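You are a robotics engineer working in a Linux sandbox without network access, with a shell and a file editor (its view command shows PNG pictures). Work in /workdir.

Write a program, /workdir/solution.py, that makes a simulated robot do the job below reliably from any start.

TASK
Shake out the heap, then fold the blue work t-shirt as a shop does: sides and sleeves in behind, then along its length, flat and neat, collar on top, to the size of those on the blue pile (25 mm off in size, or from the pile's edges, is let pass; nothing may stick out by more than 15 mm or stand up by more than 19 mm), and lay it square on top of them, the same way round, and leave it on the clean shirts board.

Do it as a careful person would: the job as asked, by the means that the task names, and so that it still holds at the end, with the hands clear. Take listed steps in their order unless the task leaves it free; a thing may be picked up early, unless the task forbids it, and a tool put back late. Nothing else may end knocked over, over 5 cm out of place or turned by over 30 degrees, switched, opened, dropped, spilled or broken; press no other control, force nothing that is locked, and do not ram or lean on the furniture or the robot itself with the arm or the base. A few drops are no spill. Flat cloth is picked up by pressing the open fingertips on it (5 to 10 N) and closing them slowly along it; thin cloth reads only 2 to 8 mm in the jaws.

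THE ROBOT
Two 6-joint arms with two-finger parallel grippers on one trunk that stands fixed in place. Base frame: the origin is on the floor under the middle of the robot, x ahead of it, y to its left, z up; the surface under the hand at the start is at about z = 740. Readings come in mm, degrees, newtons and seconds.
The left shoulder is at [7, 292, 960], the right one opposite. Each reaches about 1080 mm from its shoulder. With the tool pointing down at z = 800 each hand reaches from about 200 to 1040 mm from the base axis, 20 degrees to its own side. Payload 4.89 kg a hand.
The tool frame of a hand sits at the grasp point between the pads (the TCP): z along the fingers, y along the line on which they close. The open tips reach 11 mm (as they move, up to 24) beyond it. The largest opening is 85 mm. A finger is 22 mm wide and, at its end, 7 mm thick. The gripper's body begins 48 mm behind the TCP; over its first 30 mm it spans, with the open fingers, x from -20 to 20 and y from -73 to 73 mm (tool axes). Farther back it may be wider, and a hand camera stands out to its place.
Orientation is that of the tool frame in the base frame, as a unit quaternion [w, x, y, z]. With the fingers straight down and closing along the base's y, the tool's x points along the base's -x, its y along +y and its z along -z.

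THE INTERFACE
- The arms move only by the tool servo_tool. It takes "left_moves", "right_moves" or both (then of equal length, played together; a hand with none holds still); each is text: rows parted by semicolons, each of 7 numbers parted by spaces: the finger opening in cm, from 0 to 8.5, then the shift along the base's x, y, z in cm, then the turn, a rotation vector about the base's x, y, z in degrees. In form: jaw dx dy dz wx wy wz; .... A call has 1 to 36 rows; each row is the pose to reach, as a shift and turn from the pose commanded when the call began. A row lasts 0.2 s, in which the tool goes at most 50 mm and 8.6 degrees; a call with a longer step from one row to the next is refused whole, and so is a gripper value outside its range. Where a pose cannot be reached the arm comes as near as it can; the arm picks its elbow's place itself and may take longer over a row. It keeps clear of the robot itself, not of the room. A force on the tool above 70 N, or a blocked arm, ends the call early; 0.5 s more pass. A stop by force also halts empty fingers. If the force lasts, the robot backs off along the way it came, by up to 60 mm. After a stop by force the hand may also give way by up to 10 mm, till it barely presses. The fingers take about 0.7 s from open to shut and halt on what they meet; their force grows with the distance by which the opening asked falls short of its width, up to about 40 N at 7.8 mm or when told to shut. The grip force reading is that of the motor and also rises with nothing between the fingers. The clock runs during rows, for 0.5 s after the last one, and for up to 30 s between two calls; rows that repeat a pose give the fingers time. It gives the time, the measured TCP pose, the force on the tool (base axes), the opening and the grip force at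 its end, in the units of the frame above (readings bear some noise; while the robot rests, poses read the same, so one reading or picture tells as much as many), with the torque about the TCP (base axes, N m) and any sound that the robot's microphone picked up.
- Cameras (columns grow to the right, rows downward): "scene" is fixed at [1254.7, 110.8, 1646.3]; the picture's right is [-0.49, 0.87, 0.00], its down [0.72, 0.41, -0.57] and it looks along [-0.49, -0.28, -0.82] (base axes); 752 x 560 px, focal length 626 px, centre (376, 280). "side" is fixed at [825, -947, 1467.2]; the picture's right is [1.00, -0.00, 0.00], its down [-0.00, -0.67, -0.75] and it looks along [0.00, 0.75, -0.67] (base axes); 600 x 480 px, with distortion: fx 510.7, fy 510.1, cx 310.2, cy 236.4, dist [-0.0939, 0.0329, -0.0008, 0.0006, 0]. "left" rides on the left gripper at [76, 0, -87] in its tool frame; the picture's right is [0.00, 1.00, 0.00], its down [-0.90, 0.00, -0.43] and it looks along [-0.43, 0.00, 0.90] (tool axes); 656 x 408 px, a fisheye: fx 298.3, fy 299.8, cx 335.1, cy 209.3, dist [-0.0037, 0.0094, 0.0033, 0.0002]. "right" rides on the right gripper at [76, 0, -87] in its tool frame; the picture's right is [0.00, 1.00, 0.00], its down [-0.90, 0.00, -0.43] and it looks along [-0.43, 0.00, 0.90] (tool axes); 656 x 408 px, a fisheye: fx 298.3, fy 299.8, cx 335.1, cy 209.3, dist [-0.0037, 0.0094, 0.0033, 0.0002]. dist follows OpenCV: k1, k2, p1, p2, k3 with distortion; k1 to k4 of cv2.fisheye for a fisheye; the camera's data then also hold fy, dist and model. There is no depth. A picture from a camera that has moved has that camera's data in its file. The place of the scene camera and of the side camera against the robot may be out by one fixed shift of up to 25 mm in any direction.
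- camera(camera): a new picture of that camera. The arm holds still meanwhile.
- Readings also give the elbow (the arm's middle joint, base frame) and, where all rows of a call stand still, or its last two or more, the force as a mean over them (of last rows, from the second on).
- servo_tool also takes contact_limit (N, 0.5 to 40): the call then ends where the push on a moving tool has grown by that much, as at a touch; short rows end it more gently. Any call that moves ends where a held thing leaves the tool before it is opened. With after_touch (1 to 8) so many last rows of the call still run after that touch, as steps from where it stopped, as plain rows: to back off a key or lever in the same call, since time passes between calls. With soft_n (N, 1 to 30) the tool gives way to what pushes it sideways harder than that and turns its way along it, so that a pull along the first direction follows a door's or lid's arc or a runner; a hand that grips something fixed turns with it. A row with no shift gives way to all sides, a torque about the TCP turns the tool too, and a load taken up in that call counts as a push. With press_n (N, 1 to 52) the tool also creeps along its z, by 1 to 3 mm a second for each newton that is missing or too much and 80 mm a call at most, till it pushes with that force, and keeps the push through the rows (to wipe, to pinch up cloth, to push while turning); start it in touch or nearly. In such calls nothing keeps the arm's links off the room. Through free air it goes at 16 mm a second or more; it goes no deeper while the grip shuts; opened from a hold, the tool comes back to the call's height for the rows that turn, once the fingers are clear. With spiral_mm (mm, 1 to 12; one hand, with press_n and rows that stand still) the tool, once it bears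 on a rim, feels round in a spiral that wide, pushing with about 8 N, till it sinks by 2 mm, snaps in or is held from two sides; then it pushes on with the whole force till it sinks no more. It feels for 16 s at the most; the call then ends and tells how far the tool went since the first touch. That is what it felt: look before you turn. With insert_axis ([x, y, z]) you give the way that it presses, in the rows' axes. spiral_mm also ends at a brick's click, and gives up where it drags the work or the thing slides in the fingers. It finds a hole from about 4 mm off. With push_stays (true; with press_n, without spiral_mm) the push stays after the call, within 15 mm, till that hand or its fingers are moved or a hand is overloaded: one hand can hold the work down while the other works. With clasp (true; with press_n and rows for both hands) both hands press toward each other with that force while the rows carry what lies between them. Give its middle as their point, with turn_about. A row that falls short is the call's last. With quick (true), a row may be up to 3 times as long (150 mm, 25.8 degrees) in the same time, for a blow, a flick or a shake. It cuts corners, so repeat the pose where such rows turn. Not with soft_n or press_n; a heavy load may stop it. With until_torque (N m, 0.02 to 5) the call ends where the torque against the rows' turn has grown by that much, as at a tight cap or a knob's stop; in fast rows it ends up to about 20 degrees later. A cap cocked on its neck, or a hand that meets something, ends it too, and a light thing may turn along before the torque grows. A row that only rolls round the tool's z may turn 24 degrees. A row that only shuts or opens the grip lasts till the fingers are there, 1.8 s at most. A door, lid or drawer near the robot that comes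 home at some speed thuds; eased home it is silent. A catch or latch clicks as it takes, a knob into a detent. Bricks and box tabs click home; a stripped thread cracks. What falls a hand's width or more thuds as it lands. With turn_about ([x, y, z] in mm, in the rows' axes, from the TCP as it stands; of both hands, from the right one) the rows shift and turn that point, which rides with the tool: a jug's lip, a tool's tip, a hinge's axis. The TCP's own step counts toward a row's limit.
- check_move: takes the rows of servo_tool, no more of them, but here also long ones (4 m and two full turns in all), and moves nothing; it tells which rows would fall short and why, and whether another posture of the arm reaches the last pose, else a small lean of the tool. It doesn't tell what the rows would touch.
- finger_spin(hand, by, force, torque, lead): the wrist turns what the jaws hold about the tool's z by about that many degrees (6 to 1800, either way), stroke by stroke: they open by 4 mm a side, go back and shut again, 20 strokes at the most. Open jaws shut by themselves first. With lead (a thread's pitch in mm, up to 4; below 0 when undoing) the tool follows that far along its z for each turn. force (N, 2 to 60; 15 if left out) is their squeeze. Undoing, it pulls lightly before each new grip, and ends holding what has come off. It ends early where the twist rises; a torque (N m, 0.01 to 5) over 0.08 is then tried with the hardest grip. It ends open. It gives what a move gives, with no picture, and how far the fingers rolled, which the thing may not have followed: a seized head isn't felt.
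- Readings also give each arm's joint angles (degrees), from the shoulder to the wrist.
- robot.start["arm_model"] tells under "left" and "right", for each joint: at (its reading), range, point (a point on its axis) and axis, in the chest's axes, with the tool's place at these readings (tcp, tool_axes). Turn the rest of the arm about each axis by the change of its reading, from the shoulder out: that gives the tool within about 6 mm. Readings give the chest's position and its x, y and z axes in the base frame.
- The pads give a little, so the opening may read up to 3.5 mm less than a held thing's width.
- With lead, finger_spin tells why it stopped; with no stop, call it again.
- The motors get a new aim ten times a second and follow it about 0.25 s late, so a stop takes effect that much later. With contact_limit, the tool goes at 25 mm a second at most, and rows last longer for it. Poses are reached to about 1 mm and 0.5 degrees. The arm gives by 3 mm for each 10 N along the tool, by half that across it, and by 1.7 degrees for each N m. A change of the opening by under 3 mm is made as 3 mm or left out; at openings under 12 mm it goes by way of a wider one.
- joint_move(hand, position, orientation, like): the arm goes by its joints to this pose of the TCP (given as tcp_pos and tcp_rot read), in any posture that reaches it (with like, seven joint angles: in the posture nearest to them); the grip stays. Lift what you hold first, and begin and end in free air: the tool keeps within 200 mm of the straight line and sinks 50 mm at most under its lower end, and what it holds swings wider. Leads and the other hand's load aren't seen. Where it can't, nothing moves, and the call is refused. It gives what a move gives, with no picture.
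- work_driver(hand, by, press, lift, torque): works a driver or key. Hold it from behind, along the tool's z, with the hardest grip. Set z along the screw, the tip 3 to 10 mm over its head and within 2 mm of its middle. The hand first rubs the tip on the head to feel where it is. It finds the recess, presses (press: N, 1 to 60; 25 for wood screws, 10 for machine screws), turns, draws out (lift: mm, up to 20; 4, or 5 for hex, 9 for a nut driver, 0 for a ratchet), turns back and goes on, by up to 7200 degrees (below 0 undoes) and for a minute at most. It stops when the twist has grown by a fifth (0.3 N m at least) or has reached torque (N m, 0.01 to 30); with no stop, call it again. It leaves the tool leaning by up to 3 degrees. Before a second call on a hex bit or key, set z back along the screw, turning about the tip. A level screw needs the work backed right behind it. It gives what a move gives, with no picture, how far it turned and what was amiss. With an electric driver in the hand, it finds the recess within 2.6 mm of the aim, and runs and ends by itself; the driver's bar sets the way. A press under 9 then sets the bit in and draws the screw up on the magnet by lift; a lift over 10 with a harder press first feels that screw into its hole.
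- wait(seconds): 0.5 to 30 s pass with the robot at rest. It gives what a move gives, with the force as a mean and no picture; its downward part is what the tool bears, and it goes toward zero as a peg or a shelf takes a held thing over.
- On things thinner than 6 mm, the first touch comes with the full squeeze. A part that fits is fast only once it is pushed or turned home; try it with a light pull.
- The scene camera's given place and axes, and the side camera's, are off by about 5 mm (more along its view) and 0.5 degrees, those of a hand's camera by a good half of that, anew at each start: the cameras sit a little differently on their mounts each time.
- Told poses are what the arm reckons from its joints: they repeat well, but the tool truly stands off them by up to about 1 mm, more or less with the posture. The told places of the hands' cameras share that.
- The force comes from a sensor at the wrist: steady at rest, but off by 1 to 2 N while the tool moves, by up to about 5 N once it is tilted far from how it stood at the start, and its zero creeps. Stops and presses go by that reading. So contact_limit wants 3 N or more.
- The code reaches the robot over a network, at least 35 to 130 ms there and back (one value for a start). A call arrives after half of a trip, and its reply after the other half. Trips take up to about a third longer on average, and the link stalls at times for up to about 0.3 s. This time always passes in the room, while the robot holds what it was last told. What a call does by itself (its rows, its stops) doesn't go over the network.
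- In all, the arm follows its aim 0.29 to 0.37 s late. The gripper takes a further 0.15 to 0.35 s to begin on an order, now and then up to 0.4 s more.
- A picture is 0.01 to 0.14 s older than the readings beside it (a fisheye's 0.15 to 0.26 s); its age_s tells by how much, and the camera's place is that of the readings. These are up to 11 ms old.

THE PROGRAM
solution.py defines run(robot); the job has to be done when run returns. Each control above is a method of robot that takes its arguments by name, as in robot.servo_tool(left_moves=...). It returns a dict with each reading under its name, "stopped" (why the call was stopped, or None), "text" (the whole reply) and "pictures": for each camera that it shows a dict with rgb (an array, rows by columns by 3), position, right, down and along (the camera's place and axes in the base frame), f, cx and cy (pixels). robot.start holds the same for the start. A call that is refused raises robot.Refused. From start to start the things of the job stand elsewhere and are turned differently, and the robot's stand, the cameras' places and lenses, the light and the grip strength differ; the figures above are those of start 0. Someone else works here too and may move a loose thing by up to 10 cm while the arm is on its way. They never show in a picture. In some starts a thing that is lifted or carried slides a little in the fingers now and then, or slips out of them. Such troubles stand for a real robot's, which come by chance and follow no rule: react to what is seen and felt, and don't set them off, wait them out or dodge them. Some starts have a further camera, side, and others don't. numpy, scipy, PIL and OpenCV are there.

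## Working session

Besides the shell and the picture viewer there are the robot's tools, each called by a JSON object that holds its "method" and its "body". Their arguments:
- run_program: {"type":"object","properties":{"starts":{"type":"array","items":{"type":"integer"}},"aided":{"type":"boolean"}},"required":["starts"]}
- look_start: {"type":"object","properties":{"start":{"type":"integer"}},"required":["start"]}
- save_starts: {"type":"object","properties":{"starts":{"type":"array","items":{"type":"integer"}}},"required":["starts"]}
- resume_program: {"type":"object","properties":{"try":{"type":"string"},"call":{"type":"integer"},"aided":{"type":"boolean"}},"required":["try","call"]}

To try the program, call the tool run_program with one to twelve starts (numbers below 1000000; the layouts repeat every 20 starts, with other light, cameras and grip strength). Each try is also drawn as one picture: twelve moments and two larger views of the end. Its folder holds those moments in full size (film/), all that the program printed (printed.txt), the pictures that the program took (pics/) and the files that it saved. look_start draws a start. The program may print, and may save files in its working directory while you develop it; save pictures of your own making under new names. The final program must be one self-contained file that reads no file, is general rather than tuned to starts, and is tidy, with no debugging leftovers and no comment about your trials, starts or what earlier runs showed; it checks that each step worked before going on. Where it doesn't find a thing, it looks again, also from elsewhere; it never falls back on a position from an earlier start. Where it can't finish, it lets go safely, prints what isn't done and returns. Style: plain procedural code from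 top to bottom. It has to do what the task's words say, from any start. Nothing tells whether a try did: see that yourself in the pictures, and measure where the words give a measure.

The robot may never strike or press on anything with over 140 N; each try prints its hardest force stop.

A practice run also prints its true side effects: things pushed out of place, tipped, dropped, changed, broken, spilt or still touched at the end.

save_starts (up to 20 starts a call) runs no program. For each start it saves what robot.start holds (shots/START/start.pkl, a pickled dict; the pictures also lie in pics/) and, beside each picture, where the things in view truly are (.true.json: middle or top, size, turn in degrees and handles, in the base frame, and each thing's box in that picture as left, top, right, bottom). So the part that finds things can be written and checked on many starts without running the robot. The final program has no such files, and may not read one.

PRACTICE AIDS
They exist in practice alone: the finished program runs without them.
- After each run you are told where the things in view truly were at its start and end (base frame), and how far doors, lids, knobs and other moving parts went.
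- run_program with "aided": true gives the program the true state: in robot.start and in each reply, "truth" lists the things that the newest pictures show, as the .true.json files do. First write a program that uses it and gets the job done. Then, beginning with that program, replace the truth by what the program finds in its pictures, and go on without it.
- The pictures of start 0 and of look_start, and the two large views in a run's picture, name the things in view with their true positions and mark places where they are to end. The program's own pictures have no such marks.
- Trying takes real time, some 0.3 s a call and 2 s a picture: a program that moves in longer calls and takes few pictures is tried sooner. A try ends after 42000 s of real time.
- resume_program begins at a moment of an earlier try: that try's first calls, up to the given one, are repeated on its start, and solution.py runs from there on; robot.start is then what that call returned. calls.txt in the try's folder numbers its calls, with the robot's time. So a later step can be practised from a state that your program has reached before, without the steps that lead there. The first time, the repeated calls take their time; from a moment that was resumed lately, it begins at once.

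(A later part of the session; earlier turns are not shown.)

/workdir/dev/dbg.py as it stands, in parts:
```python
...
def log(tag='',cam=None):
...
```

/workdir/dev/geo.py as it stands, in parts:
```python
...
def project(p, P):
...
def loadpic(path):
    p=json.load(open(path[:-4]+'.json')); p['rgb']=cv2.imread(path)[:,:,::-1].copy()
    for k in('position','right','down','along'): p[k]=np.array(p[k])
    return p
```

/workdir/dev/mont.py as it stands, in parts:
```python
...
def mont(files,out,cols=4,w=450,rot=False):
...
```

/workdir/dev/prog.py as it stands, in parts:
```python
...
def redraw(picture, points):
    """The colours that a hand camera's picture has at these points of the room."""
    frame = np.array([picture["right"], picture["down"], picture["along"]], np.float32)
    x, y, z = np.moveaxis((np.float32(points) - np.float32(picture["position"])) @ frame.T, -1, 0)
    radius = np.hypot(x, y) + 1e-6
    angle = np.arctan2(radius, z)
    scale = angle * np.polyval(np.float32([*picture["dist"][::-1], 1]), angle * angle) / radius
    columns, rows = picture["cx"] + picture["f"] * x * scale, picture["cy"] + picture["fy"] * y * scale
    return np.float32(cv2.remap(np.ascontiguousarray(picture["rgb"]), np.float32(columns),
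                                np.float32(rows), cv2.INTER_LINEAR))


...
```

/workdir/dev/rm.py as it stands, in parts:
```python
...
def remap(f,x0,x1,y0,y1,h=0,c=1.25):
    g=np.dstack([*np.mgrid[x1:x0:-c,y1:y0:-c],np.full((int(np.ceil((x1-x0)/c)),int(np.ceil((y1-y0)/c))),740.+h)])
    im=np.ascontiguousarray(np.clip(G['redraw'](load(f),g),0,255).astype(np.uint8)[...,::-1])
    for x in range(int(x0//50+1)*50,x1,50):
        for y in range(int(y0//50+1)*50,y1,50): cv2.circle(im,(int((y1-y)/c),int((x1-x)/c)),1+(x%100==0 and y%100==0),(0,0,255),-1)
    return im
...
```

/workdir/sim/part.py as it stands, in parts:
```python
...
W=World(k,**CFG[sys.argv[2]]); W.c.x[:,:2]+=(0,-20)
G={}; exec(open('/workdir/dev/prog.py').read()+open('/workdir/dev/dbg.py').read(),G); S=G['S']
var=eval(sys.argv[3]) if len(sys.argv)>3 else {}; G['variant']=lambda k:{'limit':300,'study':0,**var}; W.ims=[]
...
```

```bash
cd /workdir; cat shots/4/pics/000_scene.true.json; echo; cat > dev/stereo.py <<'E'
"""stereo.py: dense height maps from the close views of a run"""
import sys,glob,re; sys.path.insert(0,'/workdir/dev'); from geo import *; from mont import mont
C=1.5
def frame(mid,yaw,L=500,W=400):
    a=np.radians(yaw); u=np.array([np.cos(a),np.sin(a)]); v=np.array([-u[1],u[0]])
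    al=np.arange(L/2,-L/2,-C); ac=np.arange(W/2,-W/2,-C); return mid+al[:,None,None]*u+ac[None,:,None]*v,al,ac
def warp(p,G,h,im):
    uv,ok=project(p,np.dstack([G,np.broadcast_to(740.+h,G.shape[:2])])); ok&=(uv[...,0]>2)&(uv[...,0]<653)&(uv[...,1]>2)&(uv[...,1]<405)
    u=uv.astype(np.float32); ok&=cv2.remap(p['free'],u[...,0],u[...,1],cv2.INTER_NEAREST)>0
    return cv2.remap(im,u[...,0],u[...,1],cv2.INTER_CUBIC),ok
def sweep(files,G,hs=np.arange(-6,112,1.5),win=3.):
    P=[loadpic(f) for f in files]
    for p in P:
        g=np.log(p['rgb'].astype(np.float32).mean(2)+8); p['g']=cv2.GaussianBlur(g,(0,0),.7)-cv2.GaussianBlur(g,(0,0),3)
        p['g']=np.tanh(p['g']/.03).astype(np.float32)
        r=p['rgb'].astype(int); dark=np.uint8((np.ptp(r,axis=2)<25)&(r.max(2)<120)); dark[:225]=0; p['free']=1-cv2.dilate(cv2.morphologyEx(dark,cv2.MORPH_OPEN,np.ones((5,5))),np.ones((9,9)))
    cost=[]
    for h in hs:
        Wp=[warp(p,G,h,p['g']) for p in P]; s=0; n=0; b=lambda x:cv2.GaussianBlur(x,(0,0),win)
        for i in range(len(P)):
            for j in range(i):
                m=np.float32(Wp[i][1]&Wp[j][1]); a,c=Wp[i][0]*m,Wp[j][0]*m; w=b(m); s=s+w*b(a*c)/np.sqrt(b(a*a)*b(c*c)+1e-6); n=n+w
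        cost.append(s/(n+.3))
    cost=np.array(cost); k=cost.argmax(0).clip(1,len(hs)-2); I,J=np.indices(k.shape); a,b_,c=cost[k-1,I,J],cost[k,I,J],cost[k+1,I,J]
    H=hs[k]+(hs[1]-hs[0])*np.clip((a-c)/(2*(a-2*b_+c)-1e-6),-.5,.5); H=cv2.medianBlur(H.astype(np.float32),5)
    col=[warp(p,G,H,p['rgb']) for p in P]; w=np.array([c[1]/(np.linalg.norm(G-p['position'][:2],axis=2)**2+100**2)**2 for c,p in zip(col,P)])[...,None]
    return H,b_,(np.sum(np.array([c[0] for c in col])*w,0)/(w.sum(0)+1e-20)).astype(np.uint8)
def picture(H,q,rgb,al,ac,lo,hi,box=(372,286),text=''):
    im=cv2.applyColorMap(np.uint8(np.clip((H-lo)/(hi-lo),0,1)*255),cv2.COLORMAP_TURBO); im[q<.25]=0; out=[]
    for i in(np.ascontiguousarray(rgb[:,:,::-1]),im):
        i=cv2.resize(i,None,fx=1.5,fy=1.5); c=np.array([ac[0],al[0]]); d=np.array(box[::-1])/2
        cv2.rectangle(i,tuple(np.int32(c-d).tolist()),tuple(np.int32(c+d).tolist()),(255,255,255),1); out.append(i)
    for k in range(0,int(hi-lo)+1,5):
        y=15+k*6; cv2.putText(out[1],str(k+lo),(2,y),0,.4,cv2.applyColorMap(np.uint8([[k/(hi-lo)*255]]),cv2.COLORMAP_TURBO)[0,0].tolist(),2)
    cv2.putText(out[0],text,(3,14),0,.5,(0,0,255),1); return np.hstack(out)
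E
cat > /tmp/s1.py <<'E'
import sys; sys.path.insert(0,'/workdir/dev'); from stereo import *
R={220:((688.5,-174.9),82,(203,205,207,209)),221:((708.9,-171.5),83.9,(189,191,193,195)),223:((695,-175),82,(146,148,150,152)),224:((708.6,-177),83,(153,155,157,159)),231:((675,-179),81,(146,148,150,152)),2231:((695,-175),82,(175,177,179,181))}
ims=[]
for s,(m,y,n) in R.items():
    G,al,ac=frame(np.array(m),y); H,q,rgb=sweep([f'/workdir/runs/013_start{str(s)[:3]}/pics/{k}_right.png' for k in n],G); np.savez(f'/tmp/h{s}.npz',H=H,q=q,rgb=rgb)
    tab=(q>.4)&(rgb.min(2)>130)&(np.ptp(rgb,axis=2)<25)&(H<15); inn=(abs(al)[:,None]<170)&(abs(ac)<125)&(q>.3)
    print(s,'table',np.median(H[tab]).round(1),'shirt pct',np.percentile(H[inn],[5,25,50,75,95,99]).round(1)); ims.append(picture(H,q,rgb,al,ac,45,95,text=str(s)))
mont(ims,'/workdir/v/a.png',2,900)
E
time python3 /tmp/s1.py
```

```text
{"time_s": 0.0, "things": [{"name": "clean shirts board", "top": [940.0, -388.0, 781.0], "size": [300.0, 390.0], "yaw": -79.0}, {"name": "blue work t-shirt", "centre": [823.0, 37.0, 784.0], "corners": [[889.0, 182.0, 747.0], [715.0, 109.0, 750.0], [760.0, -38.0, 801.0], [913.0, -33.0, 743.0]], "top_z": 884.0, "own_corners": [[917.0, 45.0, 743.0], [813.0, 19.0, 742.0], [904.0, 162.0, 752.0], [892.0, -22.0, 741.0]], "lies_open": 0.12, "neck": [714.0, 69.0, 744.0], "box": [297, 429, 503, 560]}]}
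220 table -1.3 shirt pct [48.  59.9 66.  69.8 76.3 78.4]
221 table -0.0 shirt pct [47.2 61.8 71.8 78.4 87.4 89.6]
223 table 7.1 shirt pct [ 53.1  66.3  75.   84.1  97.7 101. ]
224 table 2.0 shirt pct [54.3 67.2 70.8 74.9 79.6 84.1]
231 table 6.4 shirt pct [49.7 64.3 71.1 79.8 96.4 99.9]
2231 table 6.2 shirt pct [54.2 65.4 75.3 84.2 93.2 98.7]
real	0m29.380s
user	0m28.688s
sys	0m0.752s
```

View /workdir/v/a.png

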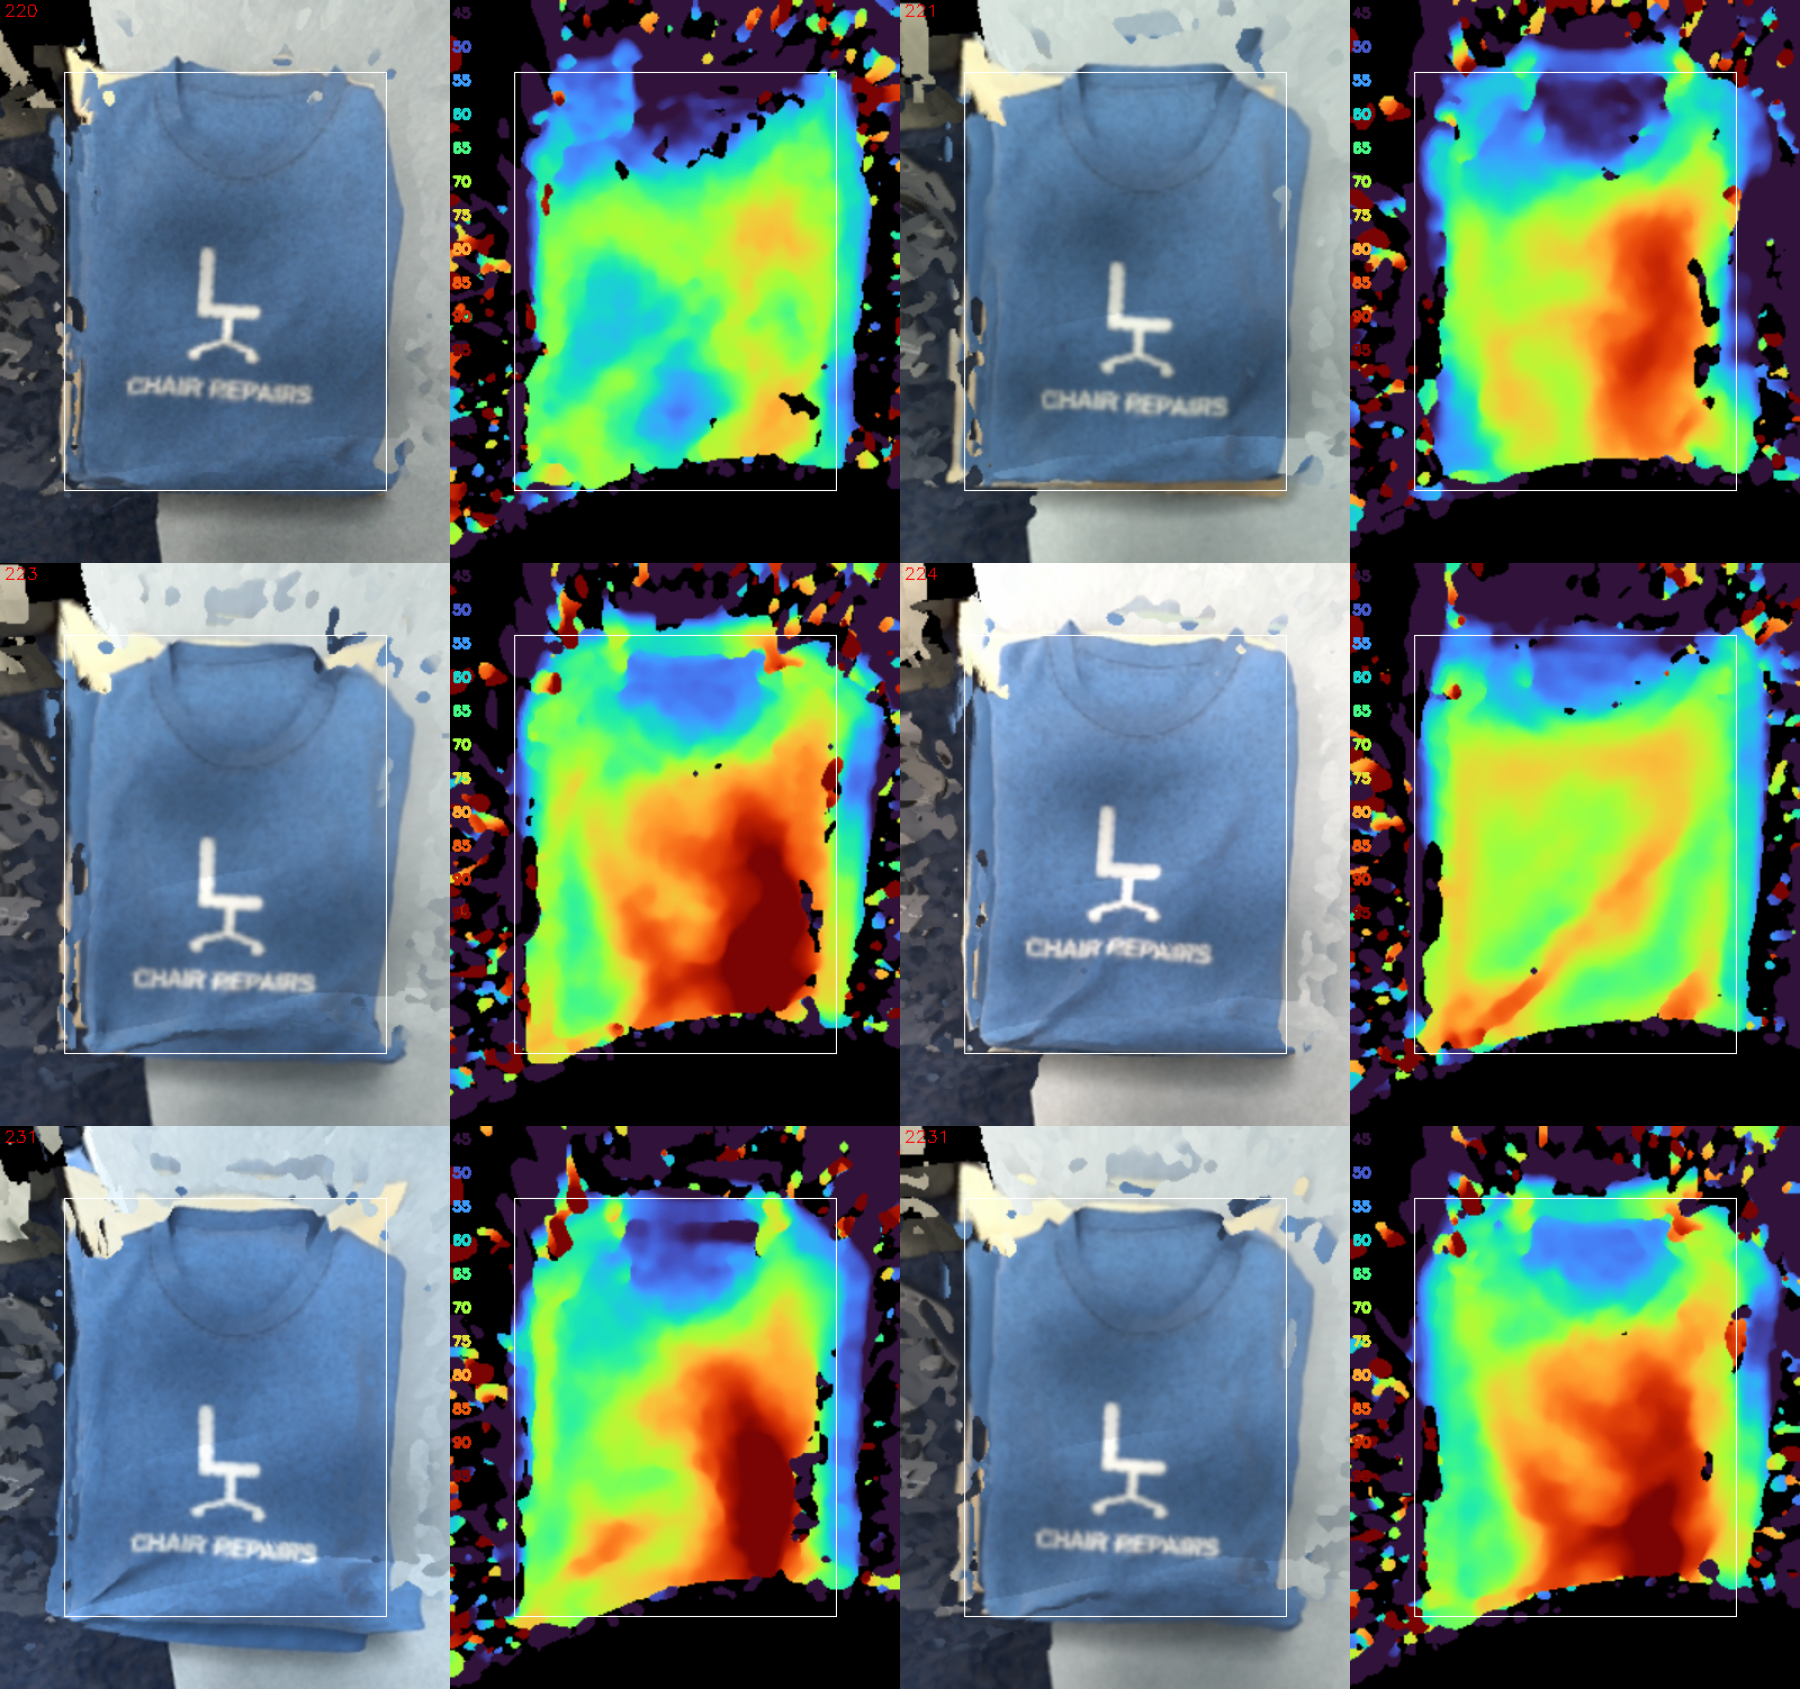

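```bash
cd /workdir; for s in 220 221 222 223 224 230 231; do echo "== $s"; grep -A3 'fold_onto_pile>let_go' runs/013_start$s/log.txt | grep -o 'T .*' ; grep '  T ' runs/013_start$s/log.txt | tail -1;  grep -B4 'strip near' runs/013_start$s/log.txt | tail -3| cut -c1-600; grep 'fold_onto_pile>pinch  ' runs/013_start$s/log.txt | cut -c1-220;  ls runs/013_start$s/pics | grep 'left.png' | tail -6 | tr '\n' ' '; done
```

```text
== 220
         T [[1016,-332,795],[1037,-437,797],[978,-351,804],[1024,-435,813],[1120,-354,787]] 0.31 821.0
         T [[681,55,755],[795,57,742],[756,555,741],[846,586,758],[803,707,742]] 0.51 780.0
      collar [802. 719. -93.] error 2.6
      strip near [134, 137, 138, 133, 133, 132, 132, 130, 130, 129, 127, 125, 125, 123, 124, 124, 124, 124, 123, 123, 124, 124, 124, 123, 124, 124, 124, 122, 120, 121, 119, 117, 117, 117, 118, 119, 121, 120, 118, 116] far [-136, -141, -145, -147, -149, -151, -153, -153, -155, -155, -156, -155, -156, -155, -155, -154, -153, -153, -145, -145, -143, -143, -143, -140, -140, -139, -139, -138, -138, -137, -137, -136, -136, -135, -135, -137, -136, -138, -138, -140] length 680 axis -97.7
151 [ 9377s t=315.1] fold_onto_pile>pinch  l:[877,330,4,-7,-8,1] F[0.3,-0.4,2.5] w2.0 g41 r:[656,360,7,11,21,4] F[0.8,0.8,3.4] w2.4 g41
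143_left.png 150_left.png 152_left.png 154_left.png 156_left.png 184_left.png == 221
         T [[1001,-358,790],[975,-373,793],[945,-341,802],[906,-449,819],[1065,-420,795]] 0.29 834.0
         T [[701,61,742],[709,106,742],[747,584,741],[851,575,760],[798,722,742]] 0.51 781.0
      collar [798. 734. -91.] error 1.81
      strip near [128, 131, 129, 127, 125, 124, 122, 120, 118, 116, 114, 112, 110, 108, 106, 107, 107, 108, 109, 109, 107, 105, 103, 104, 104, 103, 103, 104, 104, 102, 103, 103, 102, 103, 105, 104, 104, 104, 105, 106] far [-162, -163, -163, -160, -162, -159, -161, -161, -163, -164, -164, -163, -165, -165, -167, -166, -167, -167, -166, -158, -157, -157, -159, -161, -161, -160, -157, -156, -153, -152, -152, -151, -148, -147, -144, -141, -138, -138, -137, -132] length 695 axis -97.3
145 [ 8966s t=308.1] fold_onto_pile>pinch  l:[890,343,4,-7,-8,1] F[0.1,1.1,2.9] w2.3 g26 r:[677,372,7,11,29,6] F[0.5,0.3,4.2] w5.5 g3
128_left.png 135_left.png 137_left.png 139_left.png 141_left.png 178_left.png == 222
         T [[702,53,742],[780,55,742],[750,566,741],[869,567,747],[805,697,742]] 0.5 767.0
         T [[702,37,742],[777,46,742],[752,570,741],[867,575,747],[802,705,742]] 0.52 765.0
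      collar [803. 721. -92.] error 2.05
      strip near [129, 128, 128, 127, 125, 123, 124, 122, 121, 119, 117, 118, 116, 117, 118, 116, 117, 118, 116, 117, 118, 118, 117, 118, 118, 117, 118, 119, 119, 118, 119, 119, 120, 118, 119, 120, 121, 122, 122, 123] far [-148, -147, -149, -148, -149, -149, -151, -152, -151, -153, -154, -154, -153, -155, -154, -156, -155, -157, -154, -155, -152, -154, -153, -152, -153, -152, -152, -151, -150, -150, -149, -148, -147, -146, -148, -145, -144, -146, -145, -144] length 691 axis -96.5
108 [ 7293s t=235.8] fold_onto_pile>pinch  l:[904,332,2,-7,-8,1] F[0.1,0.4,1.2] w2.4 g37 r:[667,359,8,12,23,5] F[0.5,0.7,2.9] w2.7 g37
092_left.png 098_left.png 100_left.png 102_left.png 105_left.png 136_left.png == 223
         T [[991,-313,792],[981,-350,794],[932,-310,796],[954,-413,809],[1073,-308,799]] 0.29 839.0
         T [[717,65,742],[734,114,741],[755,575,741],[854,573,757],[789,723,745]] 0.51 779.0
      collar [790. 729. -90.] error 3.22
      strip near [120, 121, 121, 119, 117, 118, 116, 114, 112, 109, 110, 108, 106, 104, 104, 105, 105, 103, 103, 102, 101, 103, 103, 103, 101, 99, 100, 100, 98, 99, 99, 97, 98, 98, 98, 97, 97, 97, 96, 96] far [-160, -162, -162, -164, -164, -166, -168, -169, -169, -169, -170, -170, -170, -169, -169, -171, -171, -170, -171, -166, -166, -165, -162, -160, -159, -159, -158, -159, -159, -157, -155, -153, -150, -147, -149, -148, -146, -143, -142, -139] length 697 axis -97.8
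107 [ 7199s t=228.7] fold_onto_pile>pinch  l:[879,345,4,-8,-8,1] F[1.6,0.7,6.3] w7.2 g5 r:[682,373,8,11,31,6] F[2.9,0.7,9.6] w5.3 g3
092_left.png 098_left.png 100_left.png 102_left.png 104_left.png 134_left.png == 224
         T [[1026,-368,795],[1016,-395,802],[968,-328,801],[1010,-462,808],[1105,-360,790]] 0.29 826.0
         T [[726,39,749],[750,52,742],[740,555,741],[868,578,751],[797,699,742]] 0.5 765.0
      collar [802. 712. -93.] error 3.0
      strip near [132, 131, 129, 130, 128, 127, 125, 123, 122, 120, 121, 119, 117, 118, 116, 119, 118, 119, 120, 118, 118, 117, 118, 116, 114, 115, 115, 114, 115, 116, 116, 115, 116, 116, 115, 116, 114, 112, 110, 111] far [-142, -144, -143, -145, -144, -145, -145, -147, -148, -148, -149, -149, -150, -149, -148, -150, -149, -148, -145, -144, -146, -143, -145, -144, -143, -142, -141, -141, -140, -139, -138, -139, -138, -138, -135, -134, -131, -128, -127, -126] length 685 axis -96.5
107 [ 6732s t=210.3] fold_onto_pile>pinch  l:[886,330,4,-6,-8,1] F[0.7,0.0,3.4] w4.4 g43 r:[671,355,10,12,22,5] F[-1.2,0.5,2.1] w2.4 g45
091_left.png 097_left.png 099_left.png 101_left.png 103_left.png 134_left.png == 230
         T [[708,44,742],[780,50,741],[727,87,746],[825,82,762],[765,210,742]] 0.27 910.0
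         T [[708,38,742],[775,50,742],[757,582,741],[866,577,755],[799,705,742]] 0.53 765.0
      collar [805. 720. -92.] error 2.09
      strip near [128, 129, 127, 125, 123, 121, 122, 120, 118, 116, 117, 115, 115, 114, 114, 114, 113, 113, 114, 112, 114, 113, 114, 114, 112, 113, 114, 114, 112, 113, 113, 114, 112, 113, 114, 114, 112, 113, 111, 111] far [-162, -162, -161, -160, -160, -162, -163, -163, -164, -164, -164, -165, -163, -165, -166, -166, -165, -164, -164, -163, -162, -160, -159, -158, -156, -156, -156, -153, -155, -155, -154, -154, -153, -153, -152, -153, -153, -153, -154, -154] length 691 axis -97.3
108 [ 7172s t=230.4] fold_onto_pile>pinch  l:[900,331,3,-7,-8,1] F[-0.3,0.3,0.8] w2.0 g32 r:[675,361,8,12,25,5] F[-0.2,-0.3,4.4] w2.0 g36
092_left.png 098_left.png 100_left.png 102_left.png 104_left.png 136_left.png == 231
         T [[967,-322,792],[956,-361,796],[897,-309,798],[905,-409,810],[1048,-346,787]] 0.3 841.0
         T [[702,61,743],[718,88,742],[746,569,741],[846,572,756],[795,719,743]] 0.53 783.0
      collar [794. 724. -93.] error 3.09
      strip near [128, 129, 129, 127, 124, 124, 122, 121, 120, 118, 118, 115, 115, 113, 113, 113, 115, 116, 116, 114, 114, 119, 117, 115, 115, 114, 113, 110, 110, 110, 108, 108, 106, 106, 104, 104, 103, 102, 102, 100] far [-156, -158, -158, -158, -160, -160, -162, -165, -165, -164, -167, -169, -169, -169, -171, -171, -173, -173, -167, -167, -165, -165, -165, -165, -165, -164, -161, -159, -158, -156, -153, -148, -145, -142, -137, -142, -142, -139, -136, -134] length 695 axis -99.0
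107 [ 6916s t=216.3] fold_onto_pile>pinch  l:[883,334,3,-9,-8,2] F[0.5,0.6,1.7] w3.6 g35 r:[648,371,6,10,24,4] F[2.1,-0.8,4.2] w4.3 g31
092_left.png 098_left.png 100_left.png 102_left.png 104_left.png 134_left.png 
```

```bash
cd /workdir; cat > /tmp/s2.py <<'E'
import sys; sys.path.insert(0,'/workdir/dev'); from stereo import *
ims=[]
for s in (220,221,222,223,224,230,231):
    f=sorted(glob.glob(f'/workdir/runs/013_start{s}/pics/*_left.png'))[-5:-1]
    G,al,ac=frame(np.array((770,400)),83,L=760,W=360); H,q,rgb=sweep(f,G,hs=np.arange(-6,56,1.5)); np.savez(f'/tmp/g{s}.npz',H=H,q=q,rgb=rgb)
    tab=(q>.4)&(rgb.min(2)>130)&(np.ptp(rgb,axis=2)<25)&(H<15); t=np.median(H[tab])
    print(s,'table',t.round(1)); ims.append(picture(H-t,q,np.uint8(np.clip((rgb-20.)*1.5,0,255)),al,ac,0,40,box=(688,286),text=str(s)))
mont(ims,'/workdir/v/a.png',3,660)
E
time python3 /tmp/s2.py
```

```text
220 table 3.2
221 table 8.5
222 table 3.8
223 table 0.7
224 table 4.3
230 table -1.7
231 table -2.5
real	0m26.510s
user	0m25.650s
sys	0m2.367s
```

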